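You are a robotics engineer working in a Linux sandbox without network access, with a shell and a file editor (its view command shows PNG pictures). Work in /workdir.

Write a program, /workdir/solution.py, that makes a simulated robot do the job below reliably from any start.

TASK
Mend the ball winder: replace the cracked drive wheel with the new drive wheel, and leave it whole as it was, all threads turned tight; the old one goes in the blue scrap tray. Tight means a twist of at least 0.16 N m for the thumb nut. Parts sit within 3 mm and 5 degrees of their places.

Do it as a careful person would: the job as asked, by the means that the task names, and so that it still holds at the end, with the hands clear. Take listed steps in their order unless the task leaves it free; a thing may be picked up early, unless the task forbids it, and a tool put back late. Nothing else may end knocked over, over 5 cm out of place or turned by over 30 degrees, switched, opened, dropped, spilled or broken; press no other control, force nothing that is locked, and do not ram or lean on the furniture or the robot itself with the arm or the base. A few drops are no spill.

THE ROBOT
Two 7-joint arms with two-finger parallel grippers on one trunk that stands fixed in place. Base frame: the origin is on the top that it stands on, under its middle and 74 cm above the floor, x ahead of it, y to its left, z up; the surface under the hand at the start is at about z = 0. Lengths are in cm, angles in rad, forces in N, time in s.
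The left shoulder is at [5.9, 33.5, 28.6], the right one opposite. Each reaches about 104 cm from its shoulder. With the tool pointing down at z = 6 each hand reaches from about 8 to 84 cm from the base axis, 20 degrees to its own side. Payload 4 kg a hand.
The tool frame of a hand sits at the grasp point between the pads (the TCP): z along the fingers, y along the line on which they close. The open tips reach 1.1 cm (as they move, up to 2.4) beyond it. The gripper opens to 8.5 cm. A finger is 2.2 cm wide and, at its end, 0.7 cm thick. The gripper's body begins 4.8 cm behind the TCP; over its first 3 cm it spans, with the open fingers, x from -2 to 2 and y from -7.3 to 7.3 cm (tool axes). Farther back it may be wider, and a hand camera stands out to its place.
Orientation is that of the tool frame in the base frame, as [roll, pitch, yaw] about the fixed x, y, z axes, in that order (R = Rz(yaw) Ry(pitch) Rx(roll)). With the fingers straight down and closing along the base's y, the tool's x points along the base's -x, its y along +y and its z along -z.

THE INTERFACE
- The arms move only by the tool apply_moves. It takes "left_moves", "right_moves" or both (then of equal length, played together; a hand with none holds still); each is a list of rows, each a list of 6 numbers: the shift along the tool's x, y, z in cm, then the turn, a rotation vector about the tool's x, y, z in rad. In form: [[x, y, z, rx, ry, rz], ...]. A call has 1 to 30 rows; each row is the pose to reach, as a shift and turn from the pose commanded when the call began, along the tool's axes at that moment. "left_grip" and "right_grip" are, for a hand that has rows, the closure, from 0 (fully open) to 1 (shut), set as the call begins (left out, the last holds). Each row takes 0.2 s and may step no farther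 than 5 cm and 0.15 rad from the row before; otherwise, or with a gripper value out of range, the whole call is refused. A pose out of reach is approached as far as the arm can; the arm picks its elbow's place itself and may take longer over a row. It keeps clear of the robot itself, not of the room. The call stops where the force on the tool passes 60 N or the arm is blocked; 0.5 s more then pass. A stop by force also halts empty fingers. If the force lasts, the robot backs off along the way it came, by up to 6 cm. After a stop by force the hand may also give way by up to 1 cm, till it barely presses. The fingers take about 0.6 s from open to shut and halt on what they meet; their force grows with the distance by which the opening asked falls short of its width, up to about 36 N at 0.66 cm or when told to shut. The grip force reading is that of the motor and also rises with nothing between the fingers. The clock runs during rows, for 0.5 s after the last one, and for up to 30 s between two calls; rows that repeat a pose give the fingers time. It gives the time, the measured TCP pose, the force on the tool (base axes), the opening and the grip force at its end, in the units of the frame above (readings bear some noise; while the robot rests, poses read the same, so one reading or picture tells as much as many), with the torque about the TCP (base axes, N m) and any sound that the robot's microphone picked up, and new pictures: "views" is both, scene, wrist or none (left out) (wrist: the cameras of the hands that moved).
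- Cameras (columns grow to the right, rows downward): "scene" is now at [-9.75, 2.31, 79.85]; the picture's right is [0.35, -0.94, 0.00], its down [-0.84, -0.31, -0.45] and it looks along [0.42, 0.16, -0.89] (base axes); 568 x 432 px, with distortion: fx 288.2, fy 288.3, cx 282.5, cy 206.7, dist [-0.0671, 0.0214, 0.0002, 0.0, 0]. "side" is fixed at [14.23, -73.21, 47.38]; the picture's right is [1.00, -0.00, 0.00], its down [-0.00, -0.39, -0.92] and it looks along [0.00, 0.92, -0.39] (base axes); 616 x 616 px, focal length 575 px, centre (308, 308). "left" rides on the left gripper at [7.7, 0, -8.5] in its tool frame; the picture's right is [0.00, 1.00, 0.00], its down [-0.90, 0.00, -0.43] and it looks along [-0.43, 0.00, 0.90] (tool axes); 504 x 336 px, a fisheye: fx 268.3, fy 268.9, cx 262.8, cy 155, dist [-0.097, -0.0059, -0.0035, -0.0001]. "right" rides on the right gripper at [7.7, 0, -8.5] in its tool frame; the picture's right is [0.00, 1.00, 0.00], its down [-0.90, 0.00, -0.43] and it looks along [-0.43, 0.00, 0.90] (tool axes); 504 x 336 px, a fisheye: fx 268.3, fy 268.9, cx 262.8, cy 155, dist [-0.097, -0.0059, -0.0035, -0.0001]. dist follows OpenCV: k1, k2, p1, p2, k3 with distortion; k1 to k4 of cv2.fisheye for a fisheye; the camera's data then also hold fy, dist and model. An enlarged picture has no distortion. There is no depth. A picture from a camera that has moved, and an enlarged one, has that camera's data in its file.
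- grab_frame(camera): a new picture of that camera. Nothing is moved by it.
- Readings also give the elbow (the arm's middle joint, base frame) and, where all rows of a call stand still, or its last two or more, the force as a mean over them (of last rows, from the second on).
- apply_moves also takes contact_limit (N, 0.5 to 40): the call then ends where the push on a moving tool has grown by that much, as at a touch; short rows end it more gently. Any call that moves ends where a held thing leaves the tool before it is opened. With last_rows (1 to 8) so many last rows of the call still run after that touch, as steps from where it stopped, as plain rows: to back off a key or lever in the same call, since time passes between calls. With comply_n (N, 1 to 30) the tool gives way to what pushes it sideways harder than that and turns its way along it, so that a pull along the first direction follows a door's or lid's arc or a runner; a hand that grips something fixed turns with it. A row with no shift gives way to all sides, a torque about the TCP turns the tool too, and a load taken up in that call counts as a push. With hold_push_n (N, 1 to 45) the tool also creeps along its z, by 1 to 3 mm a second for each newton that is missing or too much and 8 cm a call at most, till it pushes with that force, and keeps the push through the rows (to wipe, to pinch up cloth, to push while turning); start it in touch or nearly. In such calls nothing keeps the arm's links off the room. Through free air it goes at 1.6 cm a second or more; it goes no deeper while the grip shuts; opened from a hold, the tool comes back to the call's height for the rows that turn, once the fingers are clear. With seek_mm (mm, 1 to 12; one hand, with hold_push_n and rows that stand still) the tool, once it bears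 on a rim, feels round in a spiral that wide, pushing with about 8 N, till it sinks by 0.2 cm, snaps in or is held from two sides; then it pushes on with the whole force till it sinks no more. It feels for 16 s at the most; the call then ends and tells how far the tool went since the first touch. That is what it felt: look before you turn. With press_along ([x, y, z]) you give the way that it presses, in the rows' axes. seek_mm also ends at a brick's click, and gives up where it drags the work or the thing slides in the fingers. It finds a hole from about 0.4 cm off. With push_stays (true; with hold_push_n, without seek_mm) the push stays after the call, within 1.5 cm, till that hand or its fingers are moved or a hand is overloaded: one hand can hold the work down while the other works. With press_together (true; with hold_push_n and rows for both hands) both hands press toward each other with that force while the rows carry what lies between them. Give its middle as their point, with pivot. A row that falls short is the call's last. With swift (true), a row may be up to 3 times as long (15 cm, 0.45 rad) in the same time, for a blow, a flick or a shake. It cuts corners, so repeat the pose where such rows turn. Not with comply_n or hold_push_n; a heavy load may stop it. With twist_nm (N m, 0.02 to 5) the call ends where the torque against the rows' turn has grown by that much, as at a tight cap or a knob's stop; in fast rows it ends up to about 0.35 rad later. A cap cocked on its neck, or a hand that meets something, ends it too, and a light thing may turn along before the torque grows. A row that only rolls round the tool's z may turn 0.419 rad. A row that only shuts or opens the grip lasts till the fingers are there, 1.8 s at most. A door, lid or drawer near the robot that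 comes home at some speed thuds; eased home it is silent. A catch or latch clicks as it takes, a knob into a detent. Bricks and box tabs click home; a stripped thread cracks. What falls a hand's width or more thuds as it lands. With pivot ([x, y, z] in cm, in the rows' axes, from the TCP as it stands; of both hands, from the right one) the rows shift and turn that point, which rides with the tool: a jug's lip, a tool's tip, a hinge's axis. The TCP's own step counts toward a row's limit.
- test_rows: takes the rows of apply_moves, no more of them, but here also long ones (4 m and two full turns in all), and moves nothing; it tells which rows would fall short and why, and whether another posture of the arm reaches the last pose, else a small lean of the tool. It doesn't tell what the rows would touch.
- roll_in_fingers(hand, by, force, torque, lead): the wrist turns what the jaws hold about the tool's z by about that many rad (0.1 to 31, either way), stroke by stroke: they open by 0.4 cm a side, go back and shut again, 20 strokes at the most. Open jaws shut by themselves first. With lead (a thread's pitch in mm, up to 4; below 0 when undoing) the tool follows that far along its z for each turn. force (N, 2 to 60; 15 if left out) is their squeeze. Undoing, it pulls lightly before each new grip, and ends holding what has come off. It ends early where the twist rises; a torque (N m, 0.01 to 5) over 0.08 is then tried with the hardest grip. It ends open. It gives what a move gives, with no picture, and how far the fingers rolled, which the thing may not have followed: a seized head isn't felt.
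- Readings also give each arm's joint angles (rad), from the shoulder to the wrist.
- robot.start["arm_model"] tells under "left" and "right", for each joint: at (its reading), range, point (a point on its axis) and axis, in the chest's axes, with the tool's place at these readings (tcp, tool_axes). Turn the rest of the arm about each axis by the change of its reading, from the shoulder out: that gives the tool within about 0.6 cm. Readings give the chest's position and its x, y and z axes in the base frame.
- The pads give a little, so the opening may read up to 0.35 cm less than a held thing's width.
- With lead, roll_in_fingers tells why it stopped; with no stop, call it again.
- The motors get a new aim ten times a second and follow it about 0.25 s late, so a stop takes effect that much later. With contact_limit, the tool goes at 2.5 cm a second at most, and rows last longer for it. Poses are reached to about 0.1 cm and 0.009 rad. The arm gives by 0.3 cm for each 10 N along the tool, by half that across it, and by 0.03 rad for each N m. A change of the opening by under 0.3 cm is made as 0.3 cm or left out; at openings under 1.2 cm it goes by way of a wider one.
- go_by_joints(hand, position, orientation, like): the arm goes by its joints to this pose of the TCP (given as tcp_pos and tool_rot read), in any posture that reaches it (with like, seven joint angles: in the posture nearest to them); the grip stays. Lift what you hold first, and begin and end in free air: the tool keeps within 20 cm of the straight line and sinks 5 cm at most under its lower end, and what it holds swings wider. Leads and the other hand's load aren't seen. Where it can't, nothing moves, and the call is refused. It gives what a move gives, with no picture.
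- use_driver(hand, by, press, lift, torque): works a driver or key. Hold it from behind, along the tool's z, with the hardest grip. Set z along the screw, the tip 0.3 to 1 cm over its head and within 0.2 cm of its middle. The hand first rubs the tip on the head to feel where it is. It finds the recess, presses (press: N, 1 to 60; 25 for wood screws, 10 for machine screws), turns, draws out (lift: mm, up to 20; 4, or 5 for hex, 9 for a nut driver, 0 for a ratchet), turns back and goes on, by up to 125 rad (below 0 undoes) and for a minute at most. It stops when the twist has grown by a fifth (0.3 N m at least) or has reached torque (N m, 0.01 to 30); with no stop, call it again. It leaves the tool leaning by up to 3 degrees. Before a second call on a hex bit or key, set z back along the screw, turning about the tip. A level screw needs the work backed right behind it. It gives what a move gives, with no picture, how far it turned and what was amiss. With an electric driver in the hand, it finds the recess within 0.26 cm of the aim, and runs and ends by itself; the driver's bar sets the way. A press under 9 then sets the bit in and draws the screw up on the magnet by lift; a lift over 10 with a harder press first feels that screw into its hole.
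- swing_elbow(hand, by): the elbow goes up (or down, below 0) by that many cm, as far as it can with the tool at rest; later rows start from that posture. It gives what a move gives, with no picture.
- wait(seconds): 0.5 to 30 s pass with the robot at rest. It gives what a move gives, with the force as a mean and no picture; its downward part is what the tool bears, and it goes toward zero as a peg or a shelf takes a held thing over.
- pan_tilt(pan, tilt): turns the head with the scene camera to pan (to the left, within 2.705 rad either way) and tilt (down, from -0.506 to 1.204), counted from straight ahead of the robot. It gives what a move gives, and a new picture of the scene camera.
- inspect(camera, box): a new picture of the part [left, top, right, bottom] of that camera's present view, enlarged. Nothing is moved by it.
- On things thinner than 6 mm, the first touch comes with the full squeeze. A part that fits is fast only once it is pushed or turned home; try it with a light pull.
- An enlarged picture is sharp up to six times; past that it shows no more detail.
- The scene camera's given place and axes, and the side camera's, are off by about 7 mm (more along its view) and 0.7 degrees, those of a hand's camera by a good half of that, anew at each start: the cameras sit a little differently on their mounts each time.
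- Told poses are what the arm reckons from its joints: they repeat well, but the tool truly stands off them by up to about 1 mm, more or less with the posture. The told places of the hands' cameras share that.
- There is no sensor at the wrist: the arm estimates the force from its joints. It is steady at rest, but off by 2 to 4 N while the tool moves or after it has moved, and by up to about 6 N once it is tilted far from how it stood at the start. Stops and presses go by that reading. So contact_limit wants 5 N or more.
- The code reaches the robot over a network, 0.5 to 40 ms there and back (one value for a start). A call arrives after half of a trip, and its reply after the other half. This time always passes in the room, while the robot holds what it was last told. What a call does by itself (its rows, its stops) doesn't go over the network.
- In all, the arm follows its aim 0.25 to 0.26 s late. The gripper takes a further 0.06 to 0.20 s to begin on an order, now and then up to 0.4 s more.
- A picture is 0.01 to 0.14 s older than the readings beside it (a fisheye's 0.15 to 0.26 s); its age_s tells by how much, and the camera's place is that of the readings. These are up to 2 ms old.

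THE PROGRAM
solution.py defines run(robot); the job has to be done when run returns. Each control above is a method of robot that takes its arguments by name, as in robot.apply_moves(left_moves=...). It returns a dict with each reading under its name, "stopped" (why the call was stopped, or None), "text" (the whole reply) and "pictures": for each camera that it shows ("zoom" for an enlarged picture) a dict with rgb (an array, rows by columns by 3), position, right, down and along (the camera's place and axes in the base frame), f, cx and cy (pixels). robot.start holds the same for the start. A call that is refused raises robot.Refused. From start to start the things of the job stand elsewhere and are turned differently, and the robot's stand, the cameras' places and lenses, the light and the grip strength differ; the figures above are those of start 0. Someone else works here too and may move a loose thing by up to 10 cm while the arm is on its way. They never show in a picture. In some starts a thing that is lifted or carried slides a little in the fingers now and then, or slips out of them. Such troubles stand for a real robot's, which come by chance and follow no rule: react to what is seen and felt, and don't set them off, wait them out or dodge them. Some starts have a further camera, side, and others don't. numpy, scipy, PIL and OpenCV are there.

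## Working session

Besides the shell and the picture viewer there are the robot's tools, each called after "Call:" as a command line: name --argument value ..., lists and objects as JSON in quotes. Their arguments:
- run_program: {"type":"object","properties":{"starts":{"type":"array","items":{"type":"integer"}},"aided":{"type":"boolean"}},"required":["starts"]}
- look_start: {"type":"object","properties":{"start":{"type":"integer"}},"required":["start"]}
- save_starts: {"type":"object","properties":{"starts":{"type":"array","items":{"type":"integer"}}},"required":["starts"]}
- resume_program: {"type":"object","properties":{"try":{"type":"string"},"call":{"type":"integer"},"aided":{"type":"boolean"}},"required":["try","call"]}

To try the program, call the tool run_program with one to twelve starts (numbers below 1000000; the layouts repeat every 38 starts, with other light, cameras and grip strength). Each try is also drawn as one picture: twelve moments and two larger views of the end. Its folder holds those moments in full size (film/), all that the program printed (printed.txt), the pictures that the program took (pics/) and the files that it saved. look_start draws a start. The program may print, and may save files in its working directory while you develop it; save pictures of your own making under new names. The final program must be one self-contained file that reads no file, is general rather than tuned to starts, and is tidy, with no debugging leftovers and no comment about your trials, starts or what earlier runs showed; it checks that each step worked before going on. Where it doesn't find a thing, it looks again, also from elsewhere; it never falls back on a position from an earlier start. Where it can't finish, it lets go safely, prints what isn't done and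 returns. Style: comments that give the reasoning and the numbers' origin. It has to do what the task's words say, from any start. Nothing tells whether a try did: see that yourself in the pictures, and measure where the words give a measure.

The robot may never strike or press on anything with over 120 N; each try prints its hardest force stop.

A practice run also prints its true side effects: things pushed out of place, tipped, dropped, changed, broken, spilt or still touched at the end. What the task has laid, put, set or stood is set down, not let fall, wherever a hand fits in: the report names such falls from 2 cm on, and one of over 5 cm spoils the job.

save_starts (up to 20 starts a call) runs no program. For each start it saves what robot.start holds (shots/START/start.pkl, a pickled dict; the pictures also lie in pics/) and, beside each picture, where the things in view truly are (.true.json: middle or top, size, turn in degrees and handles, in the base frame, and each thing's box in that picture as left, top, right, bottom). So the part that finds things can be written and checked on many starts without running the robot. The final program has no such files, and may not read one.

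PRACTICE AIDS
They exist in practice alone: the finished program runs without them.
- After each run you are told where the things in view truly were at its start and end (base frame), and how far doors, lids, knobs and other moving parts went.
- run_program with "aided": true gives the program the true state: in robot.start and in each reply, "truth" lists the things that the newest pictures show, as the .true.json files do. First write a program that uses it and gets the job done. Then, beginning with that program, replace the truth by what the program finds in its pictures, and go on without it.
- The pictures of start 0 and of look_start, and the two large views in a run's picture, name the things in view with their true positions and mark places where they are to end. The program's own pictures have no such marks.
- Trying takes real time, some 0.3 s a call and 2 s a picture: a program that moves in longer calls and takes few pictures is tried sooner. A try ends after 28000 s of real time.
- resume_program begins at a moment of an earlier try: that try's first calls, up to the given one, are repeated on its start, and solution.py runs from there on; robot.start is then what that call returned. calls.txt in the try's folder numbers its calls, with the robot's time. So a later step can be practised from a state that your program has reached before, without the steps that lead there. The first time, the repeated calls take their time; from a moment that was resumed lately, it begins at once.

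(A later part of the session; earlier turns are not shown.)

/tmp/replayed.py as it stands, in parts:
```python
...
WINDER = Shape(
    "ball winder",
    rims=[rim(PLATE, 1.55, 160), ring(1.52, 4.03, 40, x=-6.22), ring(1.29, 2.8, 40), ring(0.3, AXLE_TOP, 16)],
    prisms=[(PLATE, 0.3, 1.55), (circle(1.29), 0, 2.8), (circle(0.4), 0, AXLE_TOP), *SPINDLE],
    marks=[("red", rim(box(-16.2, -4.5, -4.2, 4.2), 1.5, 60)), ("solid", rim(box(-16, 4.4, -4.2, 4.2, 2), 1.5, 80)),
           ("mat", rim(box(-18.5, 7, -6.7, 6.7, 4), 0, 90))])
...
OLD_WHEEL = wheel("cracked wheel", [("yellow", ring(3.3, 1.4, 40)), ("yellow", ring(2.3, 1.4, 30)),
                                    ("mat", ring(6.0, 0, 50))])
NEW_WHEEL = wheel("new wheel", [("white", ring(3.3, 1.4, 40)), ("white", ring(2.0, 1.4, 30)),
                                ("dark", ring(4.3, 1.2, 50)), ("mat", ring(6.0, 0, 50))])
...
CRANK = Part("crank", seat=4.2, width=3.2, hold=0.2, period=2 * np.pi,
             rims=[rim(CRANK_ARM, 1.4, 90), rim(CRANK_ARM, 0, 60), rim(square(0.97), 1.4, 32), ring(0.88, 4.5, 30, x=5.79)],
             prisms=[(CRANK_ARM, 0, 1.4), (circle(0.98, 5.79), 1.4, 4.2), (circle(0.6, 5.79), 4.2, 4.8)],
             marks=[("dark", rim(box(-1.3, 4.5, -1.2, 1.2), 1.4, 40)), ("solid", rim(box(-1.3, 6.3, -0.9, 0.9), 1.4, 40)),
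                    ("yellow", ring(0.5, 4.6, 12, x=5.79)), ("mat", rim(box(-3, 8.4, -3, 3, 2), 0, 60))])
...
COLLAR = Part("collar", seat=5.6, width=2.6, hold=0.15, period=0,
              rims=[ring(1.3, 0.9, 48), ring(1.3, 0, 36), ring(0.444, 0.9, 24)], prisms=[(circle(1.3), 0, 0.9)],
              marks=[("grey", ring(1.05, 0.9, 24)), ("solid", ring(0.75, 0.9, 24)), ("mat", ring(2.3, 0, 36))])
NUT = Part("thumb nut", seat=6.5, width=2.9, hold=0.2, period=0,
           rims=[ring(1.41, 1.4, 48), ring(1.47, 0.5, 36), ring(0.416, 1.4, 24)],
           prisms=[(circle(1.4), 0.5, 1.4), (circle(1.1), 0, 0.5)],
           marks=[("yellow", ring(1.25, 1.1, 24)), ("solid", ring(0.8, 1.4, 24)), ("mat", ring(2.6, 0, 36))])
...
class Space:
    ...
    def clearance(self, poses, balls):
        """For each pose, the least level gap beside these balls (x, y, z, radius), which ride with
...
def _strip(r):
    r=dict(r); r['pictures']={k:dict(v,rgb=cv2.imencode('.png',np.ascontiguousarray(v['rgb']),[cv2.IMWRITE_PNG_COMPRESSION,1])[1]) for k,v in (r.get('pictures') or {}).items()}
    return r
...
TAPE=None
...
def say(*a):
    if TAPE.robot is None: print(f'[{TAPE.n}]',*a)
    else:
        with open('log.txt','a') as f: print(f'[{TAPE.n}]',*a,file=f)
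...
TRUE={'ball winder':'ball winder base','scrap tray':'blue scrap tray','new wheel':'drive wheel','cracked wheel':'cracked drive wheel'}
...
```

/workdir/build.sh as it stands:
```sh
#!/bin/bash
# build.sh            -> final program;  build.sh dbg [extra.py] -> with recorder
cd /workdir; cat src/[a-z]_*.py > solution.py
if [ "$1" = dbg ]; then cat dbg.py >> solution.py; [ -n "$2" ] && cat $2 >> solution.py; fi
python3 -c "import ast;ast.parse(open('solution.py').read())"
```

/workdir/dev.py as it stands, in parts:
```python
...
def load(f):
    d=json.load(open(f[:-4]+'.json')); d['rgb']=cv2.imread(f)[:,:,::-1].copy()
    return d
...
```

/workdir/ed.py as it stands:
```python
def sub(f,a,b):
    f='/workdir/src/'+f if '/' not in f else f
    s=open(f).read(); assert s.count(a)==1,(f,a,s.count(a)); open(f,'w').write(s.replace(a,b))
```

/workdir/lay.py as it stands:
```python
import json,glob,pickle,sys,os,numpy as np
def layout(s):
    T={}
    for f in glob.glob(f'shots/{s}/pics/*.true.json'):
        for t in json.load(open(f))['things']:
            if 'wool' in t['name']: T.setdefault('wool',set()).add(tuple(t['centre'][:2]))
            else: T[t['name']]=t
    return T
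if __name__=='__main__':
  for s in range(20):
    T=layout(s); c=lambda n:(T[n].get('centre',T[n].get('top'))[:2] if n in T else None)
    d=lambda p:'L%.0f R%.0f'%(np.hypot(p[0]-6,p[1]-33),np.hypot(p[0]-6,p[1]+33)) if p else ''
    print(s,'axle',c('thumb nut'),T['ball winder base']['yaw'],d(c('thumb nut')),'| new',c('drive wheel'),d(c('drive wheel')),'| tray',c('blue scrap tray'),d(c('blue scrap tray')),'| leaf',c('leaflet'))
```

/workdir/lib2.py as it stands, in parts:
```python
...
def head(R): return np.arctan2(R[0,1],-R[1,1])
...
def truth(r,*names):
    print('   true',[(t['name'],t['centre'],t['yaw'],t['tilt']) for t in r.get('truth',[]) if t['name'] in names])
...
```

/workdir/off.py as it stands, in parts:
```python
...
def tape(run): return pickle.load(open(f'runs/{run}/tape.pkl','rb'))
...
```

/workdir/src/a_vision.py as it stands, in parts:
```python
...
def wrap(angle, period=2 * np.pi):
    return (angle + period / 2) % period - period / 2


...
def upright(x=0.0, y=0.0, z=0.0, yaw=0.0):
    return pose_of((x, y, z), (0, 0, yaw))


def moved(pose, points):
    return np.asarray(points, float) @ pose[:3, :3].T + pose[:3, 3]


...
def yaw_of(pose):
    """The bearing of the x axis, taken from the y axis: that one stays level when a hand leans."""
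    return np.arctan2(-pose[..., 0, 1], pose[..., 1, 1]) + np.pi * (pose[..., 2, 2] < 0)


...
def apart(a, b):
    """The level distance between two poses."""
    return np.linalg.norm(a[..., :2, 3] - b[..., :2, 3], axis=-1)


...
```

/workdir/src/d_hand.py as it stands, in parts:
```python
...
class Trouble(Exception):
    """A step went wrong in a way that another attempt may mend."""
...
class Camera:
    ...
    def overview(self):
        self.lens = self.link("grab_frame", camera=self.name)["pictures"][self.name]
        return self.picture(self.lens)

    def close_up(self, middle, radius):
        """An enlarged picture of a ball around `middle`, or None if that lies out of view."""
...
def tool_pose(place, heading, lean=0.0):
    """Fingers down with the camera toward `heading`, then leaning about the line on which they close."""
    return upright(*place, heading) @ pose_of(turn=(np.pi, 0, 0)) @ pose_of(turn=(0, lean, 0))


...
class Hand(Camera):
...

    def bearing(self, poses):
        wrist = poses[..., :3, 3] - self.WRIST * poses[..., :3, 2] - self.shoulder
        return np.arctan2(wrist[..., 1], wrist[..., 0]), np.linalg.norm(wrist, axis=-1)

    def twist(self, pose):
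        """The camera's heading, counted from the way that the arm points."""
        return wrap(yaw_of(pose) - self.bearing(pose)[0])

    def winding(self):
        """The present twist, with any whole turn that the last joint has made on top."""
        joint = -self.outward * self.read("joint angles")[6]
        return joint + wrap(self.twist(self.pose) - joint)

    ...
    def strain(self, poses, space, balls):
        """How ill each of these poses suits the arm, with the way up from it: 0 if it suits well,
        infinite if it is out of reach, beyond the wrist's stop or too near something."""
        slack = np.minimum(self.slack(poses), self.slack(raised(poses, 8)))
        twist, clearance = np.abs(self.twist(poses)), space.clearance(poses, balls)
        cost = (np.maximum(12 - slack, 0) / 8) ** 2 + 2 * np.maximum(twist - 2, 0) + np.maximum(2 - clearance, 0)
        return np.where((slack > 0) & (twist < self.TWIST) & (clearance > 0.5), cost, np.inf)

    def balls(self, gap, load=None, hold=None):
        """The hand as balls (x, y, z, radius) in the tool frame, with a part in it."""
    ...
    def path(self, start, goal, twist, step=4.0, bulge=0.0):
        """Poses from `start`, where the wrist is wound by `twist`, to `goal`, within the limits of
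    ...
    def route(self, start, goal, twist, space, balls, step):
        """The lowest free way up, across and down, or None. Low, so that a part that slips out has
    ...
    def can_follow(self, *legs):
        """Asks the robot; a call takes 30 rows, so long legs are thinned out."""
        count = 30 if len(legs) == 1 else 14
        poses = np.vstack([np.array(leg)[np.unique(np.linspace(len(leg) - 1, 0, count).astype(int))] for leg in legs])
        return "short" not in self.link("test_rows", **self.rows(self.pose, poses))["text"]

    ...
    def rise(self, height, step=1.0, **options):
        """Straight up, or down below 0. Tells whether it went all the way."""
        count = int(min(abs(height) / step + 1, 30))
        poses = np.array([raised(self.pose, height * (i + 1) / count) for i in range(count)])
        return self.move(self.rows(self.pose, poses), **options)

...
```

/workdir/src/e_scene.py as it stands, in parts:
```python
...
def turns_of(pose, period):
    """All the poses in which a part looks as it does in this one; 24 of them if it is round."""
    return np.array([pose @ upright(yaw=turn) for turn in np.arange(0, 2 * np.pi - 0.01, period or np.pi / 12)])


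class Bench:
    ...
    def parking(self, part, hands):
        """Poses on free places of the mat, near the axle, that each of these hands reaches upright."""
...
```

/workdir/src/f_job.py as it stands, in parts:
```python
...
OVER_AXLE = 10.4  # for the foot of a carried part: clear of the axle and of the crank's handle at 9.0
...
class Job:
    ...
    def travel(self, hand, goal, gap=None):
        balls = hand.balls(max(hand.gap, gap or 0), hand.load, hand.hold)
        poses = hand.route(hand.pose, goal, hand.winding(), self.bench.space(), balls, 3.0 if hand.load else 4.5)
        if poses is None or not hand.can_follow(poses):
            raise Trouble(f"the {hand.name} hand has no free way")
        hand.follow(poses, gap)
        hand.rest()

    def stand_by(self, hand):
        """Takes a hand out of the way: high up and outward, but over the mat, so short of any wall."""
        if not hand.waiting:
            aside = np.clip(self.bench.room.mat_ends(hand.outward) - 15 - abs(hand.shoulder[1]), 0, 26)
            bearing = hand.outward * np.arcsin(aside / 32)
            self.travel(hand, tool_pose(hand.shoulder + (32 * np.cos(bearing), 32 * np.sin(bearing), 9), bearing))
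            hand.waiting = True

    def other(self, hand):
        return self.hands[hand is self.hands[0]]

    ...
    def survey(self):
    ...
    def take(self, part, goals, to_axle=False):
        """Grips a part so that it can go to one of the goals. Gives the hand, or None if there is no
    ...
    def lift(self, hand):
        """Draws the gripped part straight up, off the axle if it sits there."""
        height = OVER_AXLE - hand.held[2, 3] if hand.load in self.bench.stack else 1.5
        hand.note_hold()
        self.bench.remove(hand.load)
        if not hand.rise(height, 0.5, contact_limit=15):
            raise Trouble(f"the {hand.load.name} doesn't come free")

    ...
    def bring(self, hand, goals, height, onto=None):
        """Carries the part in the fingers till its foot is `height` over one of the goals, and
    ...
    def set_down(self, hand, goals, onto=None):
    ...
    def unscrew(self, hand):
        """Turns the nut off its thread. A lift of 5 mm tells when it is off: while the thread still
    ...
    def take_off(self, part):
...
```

```bash
cd /workdir; cat src/f_job.py src/z_run.py
```

```text
# -------------------------------------------------------------------------------------------------
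# The job
# -------------------------------------------------------------------------------------------------

OVER_AXLE = 10.4  # for the foot of a carried part: clear of the axle and of the crank's handle at 9.0
HOVER = 6.2       # from this high over a grip the hand's camera has the part in the middle of its view
OPENING = 2.0     # how much wider than a part the fingers open
STROKE = 4.4      # rad: one turn of the wrist at the nut, well within its stops
TOUCH = 7.0       # N: just over the 2 to 4 N by which the force reading wanders in a move
TIGHT = 0.16      # N m, as the task asks


def grip_on(part, heading, lean):
    """The tool's pose in a part's frame. The pads' middle lies over the bore, with the lowest
    corner of their 2.2 cm wide tips at the part's holding height."""
    pad = tool_pose((0, 0, part.hold + 0.65 * np.cos(lean) + 1.1 * abs(np.sin(lean))), heading, lean)
    return pad @ pose_of((0, 0, 0.65 - fingertip(part.width)))


class Job:
    def __init__(self, robot):
        self.link = Link(robot)
        self.head = Camera(self.link, "scene")
        self.hands = [Hand(self.link, "left"), Hand(self.link, "right")]
        self.bench = Bench()
        self.crank_yaw = None  # how the crank stood on the winder

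    # Getting about

    def travel(self, hand, goal, gap=None):
        balls = hand.balls(max(hand.gap, gap or 0), hand.load, hand.hold)
        poses = hand.route(hand.pose, goal, hand.winding(), self.bench.space(), balls, 3.0 if hand.load else 4.5)
        if poses is None or not hand.can_follow(poses):
            raise Trouble(f"the {hand.name} hand has no free way")
        hand.follow(poses, gap)
        hand.rest()

    def stand_by(self, hand):
        """Takes a hand out of the way: high up and outward, but over the mat, so short of any wall."""
        if not hand.waiting:
            aside = np.clip(self.bench.room.mat_ends(hand.outward) - 15 - abs(hand.shoulder[1]), 0, 26)
            bearing = hand.outward * np.arcsin(aside / 32)
            self.travel(hand, tool_pose(hand.shoulder + (32 * np.cos(bearing), 32 * np.sin(bearing), 9), bearing))
            hand.waiting = True

    def other(self, hand):
        return self.hands[hand is self.hands[0]]

    # Finding things

    def viewpoints(self):
        """Cameras to search with: first as they stand, then from other places."""
        yield from sorted([self.head, *self.hands], key=lambda camera: getattr(camera, "waiting", False))
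        for hand in self.hands:
            if not hand.load:
                self.stand_by(hand)
        for pan in (0.6, -0.6, 0.0):
            self.link("pan_tilt", pan=pan, tilt=1.15)
            yield self.head
        for hand in self.hands:
            if not hand.load and not self.other(hand).load:
                for x, y in ((38, 33), (36, 12), (26, 0)):
                    heading = np.arctan2(hand.outward * y - hand.shoulder[1], x - hand.shoulder[0])
                    self.travel(hand, tool_pose((x, hand.outward * y, 33), heading))
                    yield hand
                self.stand_by(hand)

    def search(self, shape, near=np.eye(4), radius=75):
        """Looks for a thing in whole pictures, and checks each likely place in a close-up: wool and
        the leaflet's drawings can look alike from afar."""
        self.bench.places.pop(shape, None)
        for camera in self.viewpoints():
            picture = camera.overview()
            for score, pose in self.bench.candidates(picture, shape, near, radius, 3):
                if score > 0.7 and self.bench.look(camera, shape, pose, 2.0):
                    self.bench.room.explain(shape, self.bench.places[shape])
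                    return
        raise Impasse(f"I can't find the {shape.name}")

    def survey(self):
        for camera in (self.head, *self.hands):
            self.bench.room.carve(camera.picture(camera.lens))
        for hand in sorted(self.hands, key=lambda hand: -hand.outward * hand.pose[1, 3]):  # the outer one first
            self.stand_by(hand)
            if not (hand.calibrate() or hand.calibrate()):
                raise Impasse(f"the {hand.name} camera doesn't show its fingers")
            hand.waiting = True
        for camera in (self.head, *self.hands):
            self.bench.room.carve(camera.overview())
        self.bench.stack = {part: upright(z=part.seat) for part in (OLD_WHEEL, CRANK, COLLAR, NUT)}
        for shape in (WINDER, TRAY, NEW_WHEEL):
            self.search(shape)

    def locate(self, hand, shape):
        """Checks from close by where a thing is. Gives the picture if it is still within 3 cm of
        where it was; if not, somebody has moved it, and it is looked for."""
        before = self.bench.places[shape]
        picture = self.bench.look(hand, shape)
        if picture is None:
            picture = self.bench.look(hand, shape, radius=11)
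        if picture is None:
            self.search(shape)
            return None
        if shape is WINDER and not hand.load:  # a part in the fingers hides the axle
            self.bench.note_turns(picture)
        return picture if apart(before, self.bench.places[shape]) < 3 else None

    # Choosing a grip

    def grips(self, part, goals, to_axle):
        """The ways to take a part so that it can be brought to one of the goals, best first. A hand
        leans only where it has to: near its own shoulder, or at the end of its reach."""
        bench, ways = self.bench, []
        if not len(goals):
            return ways
        place, on_axle = bench.place_of(part), part in bench.stack
        here, there = bench.space_at(part, on_axle), bench.space_at(part, to_axle)
        leans = {NUT: [0] if on_axle else [0, 0.15, -0.15], COLLAR: [0, 0.15, -0.15]}.get(part, np.arange(-4, 5) * 0.11)
        headings = np.arange(0, 2 * np.pi - 0.01, min(part.period, np.pi) or np.pi / 12)
        for hand in self.hands:
            for heading in headings:
                for lean in leans:
                    grip = grip_on(part, heading, lean)
                    balls = hand.balls(part.width + OPENING, None if to_axle else part, inverse(grip))
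                    cost = hand.strain((place @ grip)[None], here, hand.balls(part.width + OPENING))
                    cost = cost + hand.strain(goals @ grip, there, balls) + 8 * abs(lean) + 0.7 * hand.waiting
                    cost += 0.03 * apart(goals, place) + 0.1 * abs(hand.twist(place @ grip))
                    ways.append((cost.min(), hand, grip, goals[cost.argmin()]))
        return [way[1:] for way in sorted(ways, key=lambda way: way[0]) if np.isfinite(way[0])]

    def choose(self, part, goals, to_axle):
        """The best of these ways that the robot confirms from end to end, as (hand, grip), or None."""
        place, space = self.bench.place_of(part), self.bench.space(but=[part])
        for hand, grip, goal in self.grips(part, goals, to_axle)[:12]:
            self.stand_by(self.other(hand))
            start, end = place @ grip, goal @ grip
            over_start, over_end = raised(start, HOVER), raised(end, OVER_AXLE - part.seat if to_axle else 3)
            reach = hand.route(hand.pose, over_start, hand.winding(), space, hand.balls(part.width + OPENING), 4)
            carry = hand.route(start, over_end, hand.twist(start), space, hand.balls(part.width, part, inverse(grip)), 4)
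            if reach is not None and carry is not None and hand.can_follow(reach, [start], carry, [end]):
                say('CHOSE', hand.name, part.name, 'lean', round(turn_of(inverse(tool_pose((0,0,0), yaw_of(grip))) @ grip)[1], 2), 'twist', hand.twist(start).round(2), hand.twist(end).round(2), 'slack', hand.slack(start).round(1), hand.slack(end).round(1), P(goal))
                return hand, grip
        return None

    # Taking and leaving

    def take(self, part, goals, to_axle=False):
        """Grips a part so that it can go to one of the goals. Gives the hand, or None if there is no
        such grip."""
        bench = self.bench
        for _ in range(5):
            way = self.choose(part, goals, to_axle)
            if way is None:
                return None
            hand, grip = way
            expected = bench.place_of(part)
            self.travel(hand, raised(expected @ grip, HOVER), part.width + OPENING)
            if not self.locate(hand, WINDER if part in bench.stack else part):
                continue
            place = bench.place_of(part)
            turned = wrap(yaw_of(place) - yaw_of(expected), part.period) if part.period else 0
            place = upright(*place[:3, 3], yaw_of(expected) + turned)
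            if abs(turned) < 0.1 and apart(place, expected) < 1:
                self.grasp(hand, part, place, grip)
                return hand
        raise Trouble(f"the {part.name} doesn't stay where I see it")

    def grasp(self, hand, part, place, grip):
        hand.go(raised(place @ grip, HOVER - 1))
        if not hand.rise((place @ grip)[2, 3] - hand.pose[2, 3], 0.5, contact_limit=TOUCH):
            raise Trouble(f"the fingers have touched something over the {part.name}")
        hand.go(place @ grip)
        hand.set_gap(0)
        say('gap', hand.gap)
        if abs(hand.gap - part.width) > 0.4:
            raise Trouble(f"the fingers have missed the {part.name}")
        # The pads have drawn the part to the middle between them, and squared it.
        aside = moved(inverse(hand.pose), place[:3, 3])[1] * hand.pose[:3, 1]
        hand.hold = inverse(hand.pose) @ upright(*(place[:3, 3] - aside), yaw_of(hand.pose) - yaw_of(grip))
        hand.load = part

    def lift(self, hand):
        """Draws the gripped part straight up, off the axle if it sits there."""
        height = OVER_AXLE - hand.held[2, 3] if hand.load in self.bench.stack else 1.5
        hand.note_hold()
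        self.bench.remove(hand.load)
        if not hand.rise(height, 0.5, contact_limit=15):
            raise Trouble(f"the {hand.load.name} doesn't come free")

    def aim(self, hand, goals, to_axle):
        """Of these poses for the part in the fingers, the one that suits the arm best."""
        balls = hand.balls(hand.load.width + OPENING, None if to_axle else hand.load, hand.hold)
        poses = goals @ inverse(hand.hold)
        cost = hand.strain(poses, self.bench.space_at(hand.load, to_axle), balls)
        cost += 0.03 * apart(goals, hand.held) + 0.1 * np.abs(hand.twist(poses) - hand.winding())
        if not np.isfinite(cost).any():
            raise Trouble(f"the {hand.name} hand can't bring the {hand.load.name} there")
        return goals[cost.argmin()]

    def bring(self, hand, goals, height, onto=None):
        """Carries the part in the fingers till its foot is `height` over one of the goals, and
        gives that goal. With `onto`, the goals are poses on that thing, which is checked from there."""
        for _ in range(4):
            base = self.bench.places[onto] if onto else np.eye(4)
            goal = self.aim(hand, base @ goals, onto is WINDER)
            self.travel(hand, raised(goal, height) @ inverse(hand.hold))
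            hand.check_hold()
            if onto is None:
                return goal
            if self.locate(hand, onto):
                seen = self.bench.places[onto]
                if onto is TRAY:  # its four sides look alike
                    seen = upright(*seen[:3, 3], yaw_of(base))
                return seen @ inverse(base) @ goal
        raise Trouble(f"the {onto.name} doesn't stay where I see it")

    def let_go(self, hand, part):
        """Opens the fingers and draws them straight up. Gives the pose in which the part was left."""
        place = hand.held
        hand.load = None
        hand.set_gap(part.width + OPENING)
        hand.rise(HOVER + 0.3, 1.5)
        hand.rest()
        return place

    def set_down(self, hand, goals, onto=None):
        part = hand.load
        goal = self.bring(hand, goals, 5 if onto else 3, onto)
        hand.go(raised(goal, 2.4 if onto else 1.5) @ inverse(hand.hold))
        hand.rise(goal[2, 3] - 0.15 - hand.held[2, 3], 0.2, contact_limit=TOUCH)
        say('down', P(hand.held), hand.read('force'))
        if hand.held[2, 3] > goal[2, 3] + 0.5:
            raise Trouble(f"something lies under the {part.name}")
        left = self.let_go(hand, part)
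        self.bench.places[part] = upright(*left[:2, 3], goal[2, 3], yaw_of(left))
        if not self.bench.look(hand, part, radius=1.5):
            raise Trouble(f"the {part.name} doesn't lie where I left it")

    def fetch(self, part, goals, onto):
        """Lifts a part with a hand that can bring it to one of the goals. Where neither can do
        both, one hand first sets it down where both reach it."""
        for _ in range(3):
            hand = self.take(part, self.bench.places[onto] @ goals, onto is WINDER)
            if hand:
                self.lift(hand)
                return hand
            between = self.bench.parking(part, self.hands)
            hand = self.take(part, between)
            if hand is None:
                break
            self.lift(hand)
            self.set_down(hand, between)
        raise Impasse(f"I can't reach the {part.name}")

    # The thumb nut

    def stroke(self, hand, by, step=0.41):
        """Takes a new grip on the nut and turns it by one sweep of the wrist, clockwise above 0,
        following its thread. Tells whether it turned freely."""
        hand.load = None
        hand.set_gap(NUT.width + 1.1)
        hand.roll(hand.winding() - by / 2)
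        hand.set_gap(0)
        if abs(hand.gap - NUT.width) > 0.4:
            raise Trouble("the fingers have missed the thumb nut")
        foot = hand.held[2, 3]
        sink = np.clip(by * PITCH / (2 * np.pi), min(foot - THREAD_START - 0.1, 0), max(foot - NUT.seat + 0.05, 0))
        free = hand.roll(by, sink, step, twist_nm=0.3 if by > 0 else 1.0)
        say('stroke', hand.gap, hand.read('force'), hand.read('ft_torque'), hand.read('tcp_pos'), round(hand.winding(), 2))
        return free

    def strokes_to(self, hand, height):
        return abs(hand.held[2, 3] - height) / PITCH * 2 * np.pi / STROKE

    def unscrew(self, hand):
        """Turns the nut off its thread. A lift of 5 mm tells when it is off: while the thread still
        holds, the winder's weight pulls back with about 15 N."""
        for _ in range(18):
            self.stroke(hand, -STROKE)
            if self.strokes_to(hand, THREAD_START + 0.1) < 1:
                pull = hand.read("force")[2]
                hand.rise(0.5, 0.15)
                say('pull', pull - hand.read("force")[2], hand.read('tcp_pos'))
                if pull - hand.read("force")[2] < 6:
                    hand.load = NUT
                    return
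                hand.rise(-0.5, 0.15)
        raise Trouble("the thumb nut doesn't come off its thread")

    def twist_borne(self, hand):
        """Turns a little further against the nut, and measures at rest how hard: the reading's
        offset changes with every move, so it is compared with that after the fingers open."""
        hand.set_gap(0)
        hand.roll(0.08)
        hand.rest()
        loaded = hand.read("ft_torque")[2]
        hand.set_gap(NUT.width + 1.1)
        hand.rest()
        say('tight', loaded - hand.read("ft_torque")[2])
        return loaded - hand.read("ft_torque")[2]

    def screw_down(self, hand):
        """Past its seat the nut resists by 1.35 N m a radian. The aim is well over what the task
        asks, as the reading is good to about 0.05 N m only; the pads slip before the thread strips."""
        for _ in range(24):
            near = self.strokes_to(hand, NUT.seat) < 2  # slowly from here on: a stop comes late
            if self.stroke(hand, STROKE, 0.15 if near else 0.41) and not near:
                continue
            for _ in range(4):
                twist = self.twist_borne(hand)
                if twist > TIGHT + 0.12:
                    return
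                if twist < 0.1:
                    break
        raise Trouble("the thumb nut doesn't get tight")

    # Putting a part on the axle

    def slide_on(self, hand, seat):
        """Lowers the part in the fingers along the axle. It has only about 0.5 mm of play, so it may
        catch on the axle's tip, its shoulder or the hub; then the hand feels for the way on."""
        hand.rise(seat - 0.1 - hand.held[2, 3], 0.25, contact_limit=TOUCH)
        say('on', P(hand.held), hand.read('force'))
        for _ in range(3):
            if hand.held[2, 3] < seat + 0.25:
                return
            down = [float(value) for value in -hand.pose[2, :3]]
            hand.move({f"{hand.name}_moves": [[0] * 6] * 5}, hold_push_n=8, seek_mm=3, press_along=down)
            say('sought', P(hand.held), hand.read('force'))
        if hand.held[2, 3] > seat + 0.25:
            raise Trouble(f"the {hand.load.name} doesn't slide down the axle")

    # The steps. Each starts from the state that the bench is in, so it can be tried again.

    def take_off(self, part):
        if part not in self.bench.stack:
            return
        hands = [hand for hand in self.hands if hand.slack(self.bench.place_of(part) @ grip_on(part, 0, 0)) > 0]
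        hand = self.take(part, np.vstack([self.bench.parking(part, [hand]) for hand in hands or self.hands]))
        if hand is None:
            raise Impasse(f"I can't reach the {part.name}")
        if self.crank_yaw is None:
            self.crank_yaw = yaw_of(self.bench.stack[CRANK])
        if part is NUT:
            self.unscrew(hand)
        self.lift(hand)
        self.set_down(hand, self.bench.parking(part, [hand]))

    def scrap(self, part):
        goals = turns_of(upright(z=TRAY_FLOOR), 0)
        self.set_down(self.fetch(part, goals, TRAY), goals, TRAY)

    def put_on(self, part):
        bench = self.bench
        if part in bench.stack:
            return
        seat = THREAD_START if part is NUT else part.seat
        goals = turns_of(upright(z=seat, yaw=self.crank_yaw), part.period)
        hand = self.fetch(part, goals, WINDER)
        goal = self.bring(hand, goals, OVER_AXLE - seat, WINDER)
        askew = wrap(yaw_of(bench.stack[NEW_WHEEL]) - self.crank_yaw, np.pi / 2) if part is CRANK else 0
        hand.go(raised(goal, AXLE_TOP + 0.5 - seat) @ upright(yaw=askew) @ inverse(hand.hold))
        say('goal', P(goal), askew)
        self.slide_on(hand, seat)
        if abs(askew) > 0.03:  # the crank turns the wheel to where it stood
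            hand.go(hand.held @ upright(yaw=-askew) @ inverse(hand.hold))
        left = self.let_go(hand, part)
        bench.stack[part] = upright(z=seat, yaw=yaw_of(left) - yaw_of(bench.places[WINDER]))
        picture = self.locate(hand, WINDER)
        if picture is None or bench.seated(picture, part) is None:
            raise Trouble(f"the {part.name} doesn't sit on the axle")

    def tighten(self, part):
        hand = self.take(part, turns_of(self.bench.place_of(part), 0), to_axle=True)
        if hand is None:
            raise Impasse("I can't reach the thumb nut")
        self.screw_down(hand)
        self.let_go(hand, part)
        self.bench.stack[part] = upright(z=part.seat)
        if self.locate(hand, WINDER) is None or self.bench.stack[part][2, 3] > part.seat + 0.25:
            raise Trouble("the thumb nut has stuck short of its seat")

    # When a step goes wrong

    def recover(self, part):
        """Frees the hands, and finds out where the part is now."""
        bench = self.bench
        for hand in self.hands:
            if hand.load and hand.gap > hand.load.width - 0.6:
                hand.rise(max(OVER_AXLE - hand.held[2, 3], 0) if apart(hand.held, bench.places[WINDER]) < 10 else 2)
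                self.set_down(hand, bench.parking(hand.load, [hand]))
                return
            if not hand.waiting:
                hand.load = None
                hand.set_gap(part.width + OPENING)
                hand.rise(max(16 - hand.pose[2, 3], 0))
                hand.rest()
                hand.overview()
        for hand in self.hands:
            self.stand_by(hand)
        self.head.overview()
        raise Impasse("recovery isn't written")

    def mend(self):
        self.survey()
        for step, part in [(self.take_off, NUT), (self.take_off, COLLAR), (self.take_off, CRANK), (self.scrap, OLD_WHEEL),
                           (self.put_on, NEW_WHEEL), (self.put_on, CRANK), (self.put_on, COLLAR), (self.put_on, NUT),
                           (self.tighten, NUT)]:
            say('=====', step.__name__, part.name)
            for attempt in range(5):
                try:
                    if attempt:
                        self.recover(part)
                    step(part)
                    break
                except Trouble as trouble:
                    print(f"Trouble: {trouble}")
                    say(f"TROUBLE: {trouble}")
            else:
                raise Impasse("too many troubles")
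        for hand in self.hands:
            self.stand_by(hand)


def run(robot):
    Job(robot).mend()
```

```bash
cd /workdir; cat txt.py off.py replay.py x_nut.py ed.py; for a in "018_start4 141 142 143" "018_start8 241 242 243" ; do python3 txt.py $a | cut -c1-420; done; tail -5 runs/018_start2/printed.txt; python3 - <<'E'
import pickle
t=pickle.load(open('/workdir/runs/018_start2/tape.pkl','rb'))
for r in t[::-1]:
    if r[2].get('truth'):
        for x in r[2]['truth']: print(x)
        break
E
```

```text
import pickle,sys
T=pickle.load(open(f'runs/{sys.argv[1]}/tape.pkl','rb'))
for i in map(int,sys.argv[2:]):
    n,k,r,_=T[i]; print(i,n,{a:(b if not a.endswith('moves') else (len(b),[round(x,2) for x in b[-1]])) for a,b in k.items()}); 
    h=k.get('hand') or ('left' if 'left_moves' in k else 'right'); o='right' if h=='left' else 'left'
    print('   ',' | '.join(l for l in r['text'].split('\n') if not l.startswith((o,'chest','head','truth')))[:900])
# offline helpers
import glob
exec(''.join(open(f).read() for f in sorted(glob.glob('src/[a-z]_*.py'))))
import pickle,json,sys
from mont import mont
def tape(run): return pickle.load(open(f'runs/{run}/tape.pkl','rb'))
def data(run,T,i,k=None):
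    r=T[i][2]; d=r['pictures'][k or list(r['pictures'])[0]]; return dict(d,rgb=cv2.imdecode(d['rgb'],1))
def reading(T,i):
    while 'left_tcp_pos' not in T[i][2]: i-=1
    return T[i][2]
def tool(T,i,h):
    r=reading(T,i); return pose_of(r[h+'_tcp_pos'],Rotation.from_euler('xyz',r[h+'_tool_rot']).as_rotvec())
def draw(pic,things,k=1.0,others=()):
    im=cv2.resize(pic.data['rgb'][:,:,::-1].copy(),None,fx=k,fy=k,interpolation=cv2.INTER_CUBIC)
    for s,p in things:
        Pn=moved(p,s.edges[:,:3]); v=pic.sees(Pn,[*things,*others])
        for u in (pic.project(Pn[v])+0.5)*k-0.5: cv2.circle(im,(int(u[0]*16),int(u[1]*16)),18,(255,0,255),-1,cv2.LINE_AA,4)
    return im
# replay.py RUN : runs the present code offline on a tape, as far as the calls agree
import sys,glob
src=''.join(open(f).read() for f in sorted(glob.glob('/workdir/src/[a-z]_*.py')))+open('/workdir/dbg.py').read()
open('/tmp/replayed.py','w').write(src)
exec(compile(src,'/tmp/replayed.py','exec'))
RESUME=('/workdir/runs/'+sys.argv[1],int(sys.argv[2]) if len(sys.argv)>2 else 99999)
if len(sys.argv)>3: exec(open(sys.argv[3]).read())
run(None)
RESUME=()
def MAIN(robot):
    r=robot.start
    S=pickle.load(open('/workdir/runs/016_start0/tape.pkl','rb'))[0][2]
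    robot.start=dict(r,pictures={k:dict(v,rgb=cv2.imdecode(v['rgb'],1)) for k,v in S['pictures'].items()})
    j=Job(robot); h=j.hands[0]
    def tr(tag):
        t=robot.grab_frame(camera='left')['truth']
        say(tag,round(np.degrees(yaw_of(h.pose)),1),h.read('force'),h.read('ft_torque'),h.gap,[(x['name'][:5],x['yaw']) for x in t if x['name'] in('thumb nut','ball winder base','crank','collar')],[l for l in h.link.reading['text'].split('\n') if 'ound' in l])
    h.roll(2.7,0.05,0.15); h.rest(); tr('start')
    for i in range(26):
        h.roll(0.05); h.rest(); tr('step')
        if i%4==3: h.set_gap(4); h.rest(); tr('   open'); h.set_gap(0); h.rest(); tr('   shut')
def sub(f,a,b):
    f='/workdir/src/'+f if '/' not in f else f
    s=open(f).read(); assert s.count(a)==1,(f,a,s.count(a)); open(f,'w').write(s.replace(a,b))
141 apply_moves {'left_moves': (13, [-0.67, 0.01, -6.16, -0.0, -0.0, -0.0]), 'contact_limit': 15}
    time: 208.8 | left_tcp_pos: [22.24, -4.06, 13.06] | left_tool_rot: [3.14, 0.108, -2.452] | left_force: [0.6, -0.5, -2.3] | left_ft_torque: [0.12, 0.14, 0.15] | left_finger_gap: 3.19 | left_finger_force: 37.5 | left_joint angles: [0.681, 0.632, -0.826, 1.857, 0.66, 0.998, 0.627] | left_elbow: [25.51, 18.2, 62.79] | left joints allow a turn about the tool's z of: [2.967, -4.887]
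142 test_rows {'left_moves': (8, [13.01, -4.78, 5.99, 0.05, -0.0, 0.43])}
    every row is in reach
143 apply_moves {'left_moves': (8, [13.01, -4.78, 5.99, 0.05, -0.0, 0.43])}
    time: 210.9 | left_tcp_pos: [15.69, -15.6, 8.21] | left_tool_rot: [-3.138, 0.112, -2.894] | left_force: [0.0, 0.1, 0.2] | left_ft_torque: [-0.02, 0.05, 0.08] | left_finger_gap: 0.0 | left_finger_force: 29.8 | left_joint angles: [0.967, 0.876, -0.827, 1.616, 0.841, 1.063, 0.801] | left_elbow: [24.8, 7.1, 55.91] | left joints allow a turn about the tool's z of: [2.443, -4.887] | stopped in row 7 (left hand): the he
241 apply_moves {'left_moves': (4, [0.01, 0.01, -1.5, -0.0, 0.0, -0.0]), 'contact_limit': 15}
    time: 309.8 | left_tcp_pos: [30.02, -1.96, 4.03] | left_tool_rot: [3.138, -0.004, -1.05] | left_force: [-3.0, -1.9, -1.2] | left_ft_torque: [0.21, -0.32, -0.02] | left_finger_gap: 2.52 | left_finger_force: 35.3 | left_joint angles: [0.976, 0.661, 0.017, 1.93, -0.026, 0.546, 0.112] | left_elbow: [20.9, 11.91, 61.8] | left joints allow a turn about the tool's z of: [4.014, -4.189]
242 test_rows {'left_moves': (9, [4.47, 13.93, -8.92, -0.0, -0.0, 0.57])}
    every row is in reach
243 apply_moves {'left_moves': (9, [4.47, 13.93, -8.92, -0.0, -0.0, 0.57])}
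    time: 311.5 | left_tcp_pos: [29.59, -2.55, 10.26] | left_tool_rot: [3.138, 0.0, -1.084] | left_force: [-1.5, -2.0, -0.9] | left_ft_torque: [0.09, -0.1, 0.06] | left_finger_gap: 0.0 | left_finger_force: 27.8 | left_joint angles: [0.984, 0.543, 0.007, 1.869, -0.01, 0.731, 0.115] | left_elbow: [18.5, 15.21, 64.58] | left joints allow a turn about the tool's z of: [4.014, -4.189] | stopped in row 5 (left hand): the h
Trouble: the crank has slipped out of the fingers
EXC Impasse("recovery isn't written")
calls 140 sim 211.5 real 318
{'name': 'ball winder base', 'centre': [23.8, -20.8, 6.9], 'size': [22.5, 10.4, 13.8], 'yaw': -170.0, 'tilt': 0, 'foot_top_z': [0.0, 13.8]}
{'name': 'drive wheel', 'centre': [22.7, -35.8, 1.4], 'size': [9.0, 9.0, 2.8], 'yaw': 71.0, 'tilt': 0, 'foot_top_z': [0.0, 2.8]}
{'name': 'crank', 'centre': [15.0, -22.7, 6.9], 'size': [8.5, 3.2, 4.8], 'yaw': -167.0, 'tilt': 14, 'foot_top_z': [3.5, 10.4]}
{'name': 'collar', 'centre': [22.5, -8.5, 0.5], 'size': [2.6, 2.6, 0.9], 'yaw': -151.0, 'tilt': 0, 'foot_top_z': [0.0, 0.9]}
{'name': 'thumb nut', 'centre': [14.1, -8.9, 0.7], 'size': [3.0, 3.0, 1.4], 'yaw': 129.0, 'tilt': 0, 'foot_top_z': [0.0, 1.4]}
{'name': 'cracked drive wheel', 'centre': [18.2, -21.8, 4.2], 'size': [9.0, 9.0, 2.8], 'yaw': -171.0, 'tilt': 0, 'foot_top_z': [2.8, 5.6]}
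{'name': 'blue scrap tray', 'top': [20.2, 5.0, 0.4], 'size': [12.6, 12.6], 'yaw': -90.0}
{'name': 'wound wool ball', 'centre': [28.5, 28.0, 3.2], 'size': [9.2, 9.2, 6.4], 'yaw': -90.0, 'tilt': 0, 'foot_top_z': [0.0, 6.4]}
{'name': 'wound wool ball', 'centre': [55.5, 30.0, 3.2], 'size': [9.2, 9.2, 6.4], 'yaw': 10.0, 'tilt': 0, 'foot_top_z': [0.0, 6.4]}
{'name': 'wound wool ball', 'centre': [28.5, -78.0, 3.2], 'size': [9.2, 9.2, 6.4], 'yaw': 60.0, 'tilt': 0, 'foot_top_z': [0.0, 6.4]}
{'name': 'wound wool ball', 'centre': [46.5, 13.0, 3.2], 'size': [9.2, 9.2, 6.4], 'yaw': -40.0, 'tilt': 0, 'foot_top_z': [0.0, 6.4]}
{'name': 'wound wool ball', 'centre': [46.5, -63.0, 3.2], 'size': [9.2, 9.2, 6.4], 'yaw': 110.0, 'tilt': 0, 'foot_top_z': [0.0, 6.4]}
```

```bash
cd /workdir; tail -32 runs/018_start14/log.txt | cut -c1-330; python3 lay.py 2>/dev/null | head -30
```

```text
[143] CHOSE left cracked wheel lean 0.0 twist 1.09 -1.03 slack 4.2 19.6 (4.98 -18.93 0.40 | -60.2 tilt 0.0)
[147] match ball winder (15.74 6.50 0.00 | 82.5 tilt 0.0) share 0.80 col 0.78 moved 0.04 true (15.81 6.54 6.9 | 82 0)
[147] hub_turned (15.75 6.51 2.80 | 83.0 tilt 0.0)
[155] gap 1.8
[156] NOTE cracked wheel (-0.00 0.02 -0.00 | -0.0 -0.0 0.0) 0.92 (-0.00 0.02 -0.05 | 0.2 0.0 -0.0) 0.91
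[161] HOLD cracked wheel (-0.00 0.01 -0.02 | 0.1 0.1 0.1) 0.94 exp (4.86 -18.86 5.34 | 59.8 tilt 0.3)  true (4.90 -18.90 6.7 | 60 0)
[162] match scrap tray (5.29 -19.97 0.00 | -179.9 tilt 0.0) share 0.53 col 0.86 moved 1.09 true (4.80 -20.00 0.4 | 90 )
[166] down (5.27 -19.94 0.39 | 59.9 tilt 0.2) [-3.5, 0.8, 3.2]
[170] match cracked wheel (5.33 -19.98 0.40 | 61.1 tilt 0.0) share 0.99 col 0.31 moved 0.08 true (5.30 -20.00 1.8 | 60 0)
[170] hub_turned (5.34 -19.98 0.40 | 59.9 tilt 0.0)
[170] ===== put_on new wheel
[171]    left hand would fall short: row 1, 2 (row 1: the arm would meet the other arm; short by 3.0 cm and 0.0 rad; another posture of the arm reaches the last pose)
[171] TROUBLE: the left hand has no free way
[176]    left hand would fall short: row 1, 2 (row 1: the arm would meet the other arm; short by 3.9 cm and 0.0 rad; another posture of the arm reaches the last pose)
[176] TROUBLE: the left hand has no free way
[181]    left hand would fall short: row 1, 2 (row 1: the arm would meet the other arm; short by 4.0 cm and 0.0 rad; another posture of the arm reaches the last pose)
[181] TROUBLE: the left hand has no free way
[186]    left hand would fall short: row 1, 2 (row 1: the arm would meet the other arm; short by 4.0 cm and 0.0 rad; another posture of the arm reaches the last pose)
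[186] TROUBLE: the left hand has no free way
[191]    left hand would fall short: row 1, 2 (row 1: the arm would meet the other arm; short by 4.0 cm and 0.0 rad; another posture of the arm reaches the last pose)
[191] TROUBLE: the left hand has no free way
[191] Traceback (most recent call last):
  File "solution.py", line 1412, in run
    try: (MAIN or _run)(TAPE)
         ~~~~~~~~~~~~~~^^^^^^
  File "solution.py", line 1345, in run
    Job(robot).mend()
    ~~~~~~~~~~~~~~~^^
  File "solution.py", line 1339, in mend
    raise Impasse("too many troubles")
<run_path>.Impasse: too many troubles

0 axle [25.4, 8.5] -40.0 L31 R46 | new [14.3, -16.3] L50 R19 | tray [20.2, 35.0] L14 R69 | leaf [52.1, 5.0]
1 axle [15.1, -1.9] -138.0 L36 R32 | new [19.9, -18.4] L53 R20 | tray [20.2, 25.0] L16 R60 | leaf [49.7, -6.6]
2 axle [18.2, -21.8] -170.0 L56 R17 | new [22.7, -35.8] L71 R17 | tray [20.2, 5.0] L31 R41 | leaf [50.2, -20.7]
3 axle [27.3, 3.9] -99.0 L36 R43 | new [21.2, -20.4] L56 R20 | tray [25.2, 40.0] L20 R75 | leaf [54.3, 17.0]
4 axle [22.3, -3.9] -141.0 L40 R33 | new [19.8, -26.9] L61 R15 | tray [25.2, 30.0] L19 R66 | leaf [59.7, -7.1]
5 axle [13.2, 10.4] 83.0 L24 R44 | new [22.7, 33.5] L17 R69 | tray [4.8, -20.0] L53 R13 | leaf None
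6 axle [12.8, -11.6] -92.0 L45 R22 | new [26.7, -46.4] L82 R25 | tray [25.2, 15.0] L26 R52 | leaf [58.6, -12.9]
7 axle [26.8, -26.2] -80.0 L63 R22 | new [0.6, -20.8] L54 R13 | tray [20.2, 5.0] L31 R41 | leaf [54.4, -22.3]
8 axle [20.2, -12.8] -62.0 L48 R25 | new [35.9, -26.1] L66 R31 | tray [25.2, 30.0] L19 R66 | leaf [51.5, 4.3]
9 axle [25.7, 8.2] -97.0 L32 R46 | new [19.5, -15.5] L50 R22 | tray [25.2, 40.0] L20 R75 | leaf [51.8, 4.9]
10 axle [30.4, -21.0] -43.0 L59 R27 | new [18.9, -40.6] L75 R15 | tray [20.2, 15.0] L23 R50 | leaf [51.0, -15.1]
11 axle [21.4, -4.1] -118.0 L40 R33 | new [28.1, -18.9] L56 R26 | tray [25.2, 40.0] L20 R75 | leaf [52.7, 5.5]
12 axle [35.6, -28.6] -57.0 L68 R30 | new [23.8, -51.4] L86 R26 | tray [25.2, 15.0] L26 R52 | leaf [60.6, -19.4]
13 axle [30.3, -17.4] -44.0 L56 R29 | new [30.5, -37.7] L75 R25 | tray [25.2, 10.0] L30 R47 | leaf [55.4, -19.6]
14 axle [15.7, 6.5] 82.0 L28 R41 | new [23.2, 22.8] L20 R58 | tray [4.8, -20.0] L53 R13 | leaf None
15 axle [15.6, -4.1] -121.0 L38 R30 | new [32.0, -28.6] L67 R26 | tray [25.2, 25.0] L21 R61 | leaf [55.2, 1.8]
16 axle [31.4, 21.7] -74.0 L28 R60 | new [8.2, 11.7] L21 R45 | tray [25.2, 50.0] L26 R85 | leaf [56.6, 20.0]
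17 axle [27.4, 7.6] -15.0 L33 R46 | new [17.3, -10.2] L45 R25 | tray [25.2, 40.0] L20 R75 | leaf [58.7, 15.9]
18 axle [19.9, -22.4] -90.0 L57 R17 | new [30.9, -42.5] L80 R27 | tray [25.2, 15.0] L26 R52 | leaf [56.6, -16.7]
19 axle [14.9, -0.6] -149.0 L35 R34 | new [8.7, -19.7] L53 R14 | tray [25.2, 30.0] L19 R66 | leaf [54.6, -2.6]
```

```bash
cd /workdir; python3 - <<'E'
from ed import sub
sub('f_job.py','''    def travel(self, hand, goal, gap=None):
        balls = hand.balls(max(hand.gap, gap or 0), hand.load, hand.hold)
        poses = hand.route(hand.pose, goal, hand.winding(), self.bench.space(), balls, 3.0 if hand.load else 4.5)
        if poses is None or not hand.can_follow(poses):
            raise Trouble(f"the {hand.name} hand has no free way")
        hand.follow(poses, gap)
        hand.rest()
''','''    def travel(self, hand, goal, gap=None):
        """Takes the first free way that the robot confirms. Close to the other arm, a hand may have
        to step aside before it can rise."""
        space, balls = self.bench.space(), hand.balls(max(hand.gap, gap or 0), hand.load, hand.hold)
        for aside in [None, (0, 4 * hand.outward), (4, 0), (-4, 0), (0, -4 * hand.outward)]:
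            start = upright(*aside) @ hand.pose if aside else hand.pose
            poses = hand.route(start, goal, hand.winding(), space, balls, 3.0 if hand.load else 4.5)
            if poses is None or aside and space.clearance(start[None], balls)[0] < 0.5:
                continue
            poses = np.vstack([[start], poses]) if aside else poses
            if hand.can_follow(poses):
                hand.follow(poses, gap)
                hand.rest()
                return
        raise Trouble(f"the {hand.name} hand has no free way")
''')
sub('d_hand.py','''        cost = (np.maximum(12 - slack, 0) / 8) ** 2 + 2 * np.maximum(twist - 2, 0) + np.maximum(2 - clearance, 0)
''','''        cost = (np.maximum(12 - slack, 0) / 8) ** 2 + 2 * np.maximum(twist - 2, 0) + np.maximum(2 - clearance, 0)
        neighbour = np.linalg.norm((self.wrist(poses) - self.shoulder * [1, -1, 1])[:, :2], axis=1)
        cost += np.maximum(18 - neighbour, 0)  # at about 14 cm from the other shoulder the arms meet
''')
sub('d_hand.py','''    def bearing(self, poses):
        wrist = poses[..., :3, 3] - self.WRIST * poses[..., :3, 2] - self.shoulder
''','''    def wrist(self, poses):
        return poses[..., :3, 3] - self.WRIST * poses[..., :3, 2]

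    def bearing(self, poses):
        wrist = self.wrist(poses) - self.shoulder
''')
sub('f_job.py','''    def recover(self, part):''','''    def views_of(self, place):
        """Pictures of all that lies within 12 cm of a place, from two sides. A part that has landed
        on the axle's tip stands 13 cm high, so the fingers stay above that."""
        poses = np.array([tool_pose((*place[:2, 3], z), heading, lean) for z in (16, 20, 24) for lean in (0, 0.25, -0.25)
                          for heading in np.arange(24) * np.pi / 12])
        space = self.bench.space()
        costs = [hand.strain(poses, space, hand.balls(7)) + 0.2 * poses[:, 2, 3] + 30 * (1 + poses[:, 2, 2]) + hand.waiting
                 + 0.1 * np.abs(hand.twist(poses) - hand.winding()) for hand in self.hands]
        hand, cost = min(zip(self.hands, costs), key=lambda option: option[1].min())
        self.stand_by(self.other(hand))
        pictures = []
        for _ in range(2):
            pose = poses[cost.argmin()]
            self.travel(hand, pose, 7)
            pictures.append(hand.close_up(moved(place, (0, 0, 3)), 12))
            cost[np.abs(wrap(yaw_of(poses) - yaw_of(pose))) < 1.5] = np.inf
        return hand, pictures

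    def recover(self, part):''')
E
cat > x_drops.py <<'E'
# collects landings of dropped parts
def MAIN(robot):
    rng=np.random.default_rng(int(abs(robot.start['pictures']['scene']['position'][0])*1e4)+SEED)
    j=Job(robot); b=j.bench; DATA=[]; ARM={'on':False}
    follow=Hand.follow
    def drop_follow(self,poses,gap=None):
        if ARM['on'] and self.load and len(poses)>3:
            ARM['on']=False
            d=np.array([apart(p,b.places[WINDER]) for p in poses])
            want=rng.choice([rng.uniform(0,3),rng.uniform(3,7),rng.uniform(7,20)])
            # a point on the way at that distance from the axle
            dense=np.vstack([self.path(a,c,self.twist(a),0.7) for a,c in zip([self.pose,*poses],poses)])
            i=int(np.argmin(np.abs(np.array([apart(p,b.places[WINDER]) for p in dense])-want)+1e-3*(dense[:,2,3]<12)))
            k=int(np.argmin(np.linalg.norm(poses[:,:3,3]-dense[i,:3,3],axis=1)))
            follow(self,np.vstack([poses[:max(k-1,0)],self.path(poses[k-2] if k>1 else self.pose,dense[i],self.twist(dense[i]),3)]))
            ARM['at']=self.held; part=self.load; self.load=None
            rest=poses[k+1:k+3]
            try: follow(self,rest if len(rest) else self.pose[None],part.width+1.5)
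            except Trouble: pass
            raise Trouble('dropped')
        follow(self,poses,gap)
    Hand.follow=drop_follow
    j.survey(); j.crank_yaw=0.
    try:
      for part in (NUT,COLLAR,CRANK,OLD_WHEEL,NEW_WHEEL):
        for n in range({NUT:3,COLLAR:2,CRANK:3}.get(part,1)):
            try:
                on=part in b.stack
                goals=np.vstack([b.parking(part,[h]) for h in j.hands]) if on else b.places[WINDER]@turns_of(upright(z=part.seat),part.period)
                hand=j.take(part,goals,not on)
                if hand is None: break
                if part is NUT and n==0: j.unscrew(hand)
                j.lift(hand); ARM['on']=True
                if on: j.set_down(hand,b.parking(part,[hand]))
                else: j.bring(hand,turns_of(upright(z=part.seat),part.period),OVER_AXLE-part.seat,WINDER)
                return
            except Trouble as e:
                say('T',e)
                if hand.load is not None: ARM['at']=hand.held
                if 'dropped' not in str(e) and 'slipped' not in str(e): return
            ARM['on']=False; hand.load=None; hand.rise(max(16-hand.pose[2,3],0)); 
            near=upright(*ARM['at'][:2,3])
            n0=TAPE.n; h,pics=j.views_of(near)
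            name=TRUE.get(part.name,part.name); TAPE.truth.pop(name,None); h.overview(); t=TAPE.truth.get(name)
            if t is None: j.head.overview(); t=TAPE.truth.get(name)
            DATA.append(dict(part=part.name,near=near,truth=t,pics=[(_strip(dict(pictures={'a':p.data}))['pictures']['a'],p.pose,[(s.prisms,q) for s,q in p.blinds]) for p in pics],
                places={k.name:v for k,v in b.places.items()},stack={k.name:v for k,v in b.stack.items()},all=dict(TAPE.truth),n=n0))
            if t is None: print(part.name,'unseen'); break
            y=np.radians(t['yaw']); o=-2.65 if part is CRANK else 0; pose=upright(t['centre'][0]+o*np.cos(y),t['centre'][1]+o*np.sin(y),t['foot_top_z'][0],y)
            print(part.name,'from %.1f z %.1f -> %.1f from axle, rolled %.1f tilt'%(apart(near,b.places[WINDER]),ARM['at'][2,3],apart(pose,b.places[WINDER]),apart(pose,near)),t['tilt'],t['foot_top_z'])
            if t['foot_top_z'][0]<0.1 and (t['tilt']<3 or t['tilt']>177 and part is COLLAR): b.places[part]=pose
            elif t['tilt']<4 and apart(pose,b.places[WINDER])<0.3: b.stack[part]=upright(z=t['foot_top_z'][0],yaw=y-yaw_of(b.places[WINDER]))
            elif apart(pose,b.places[WINDER])<(6 if part in(NUT,COLLAR) else 10) and t['foot_top_z'][1]>2.5: return
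            else: b.places[part]=pose; break
        if part in b.stack:
            if part is OLD_WHEEL: return
            j.take_off(part)
    finally: pickle.dump(DATA,open('drops.pkl','wb'))
SEED=0
E
./build.sh dbg x_drops.py
```

```text
(no output)
```

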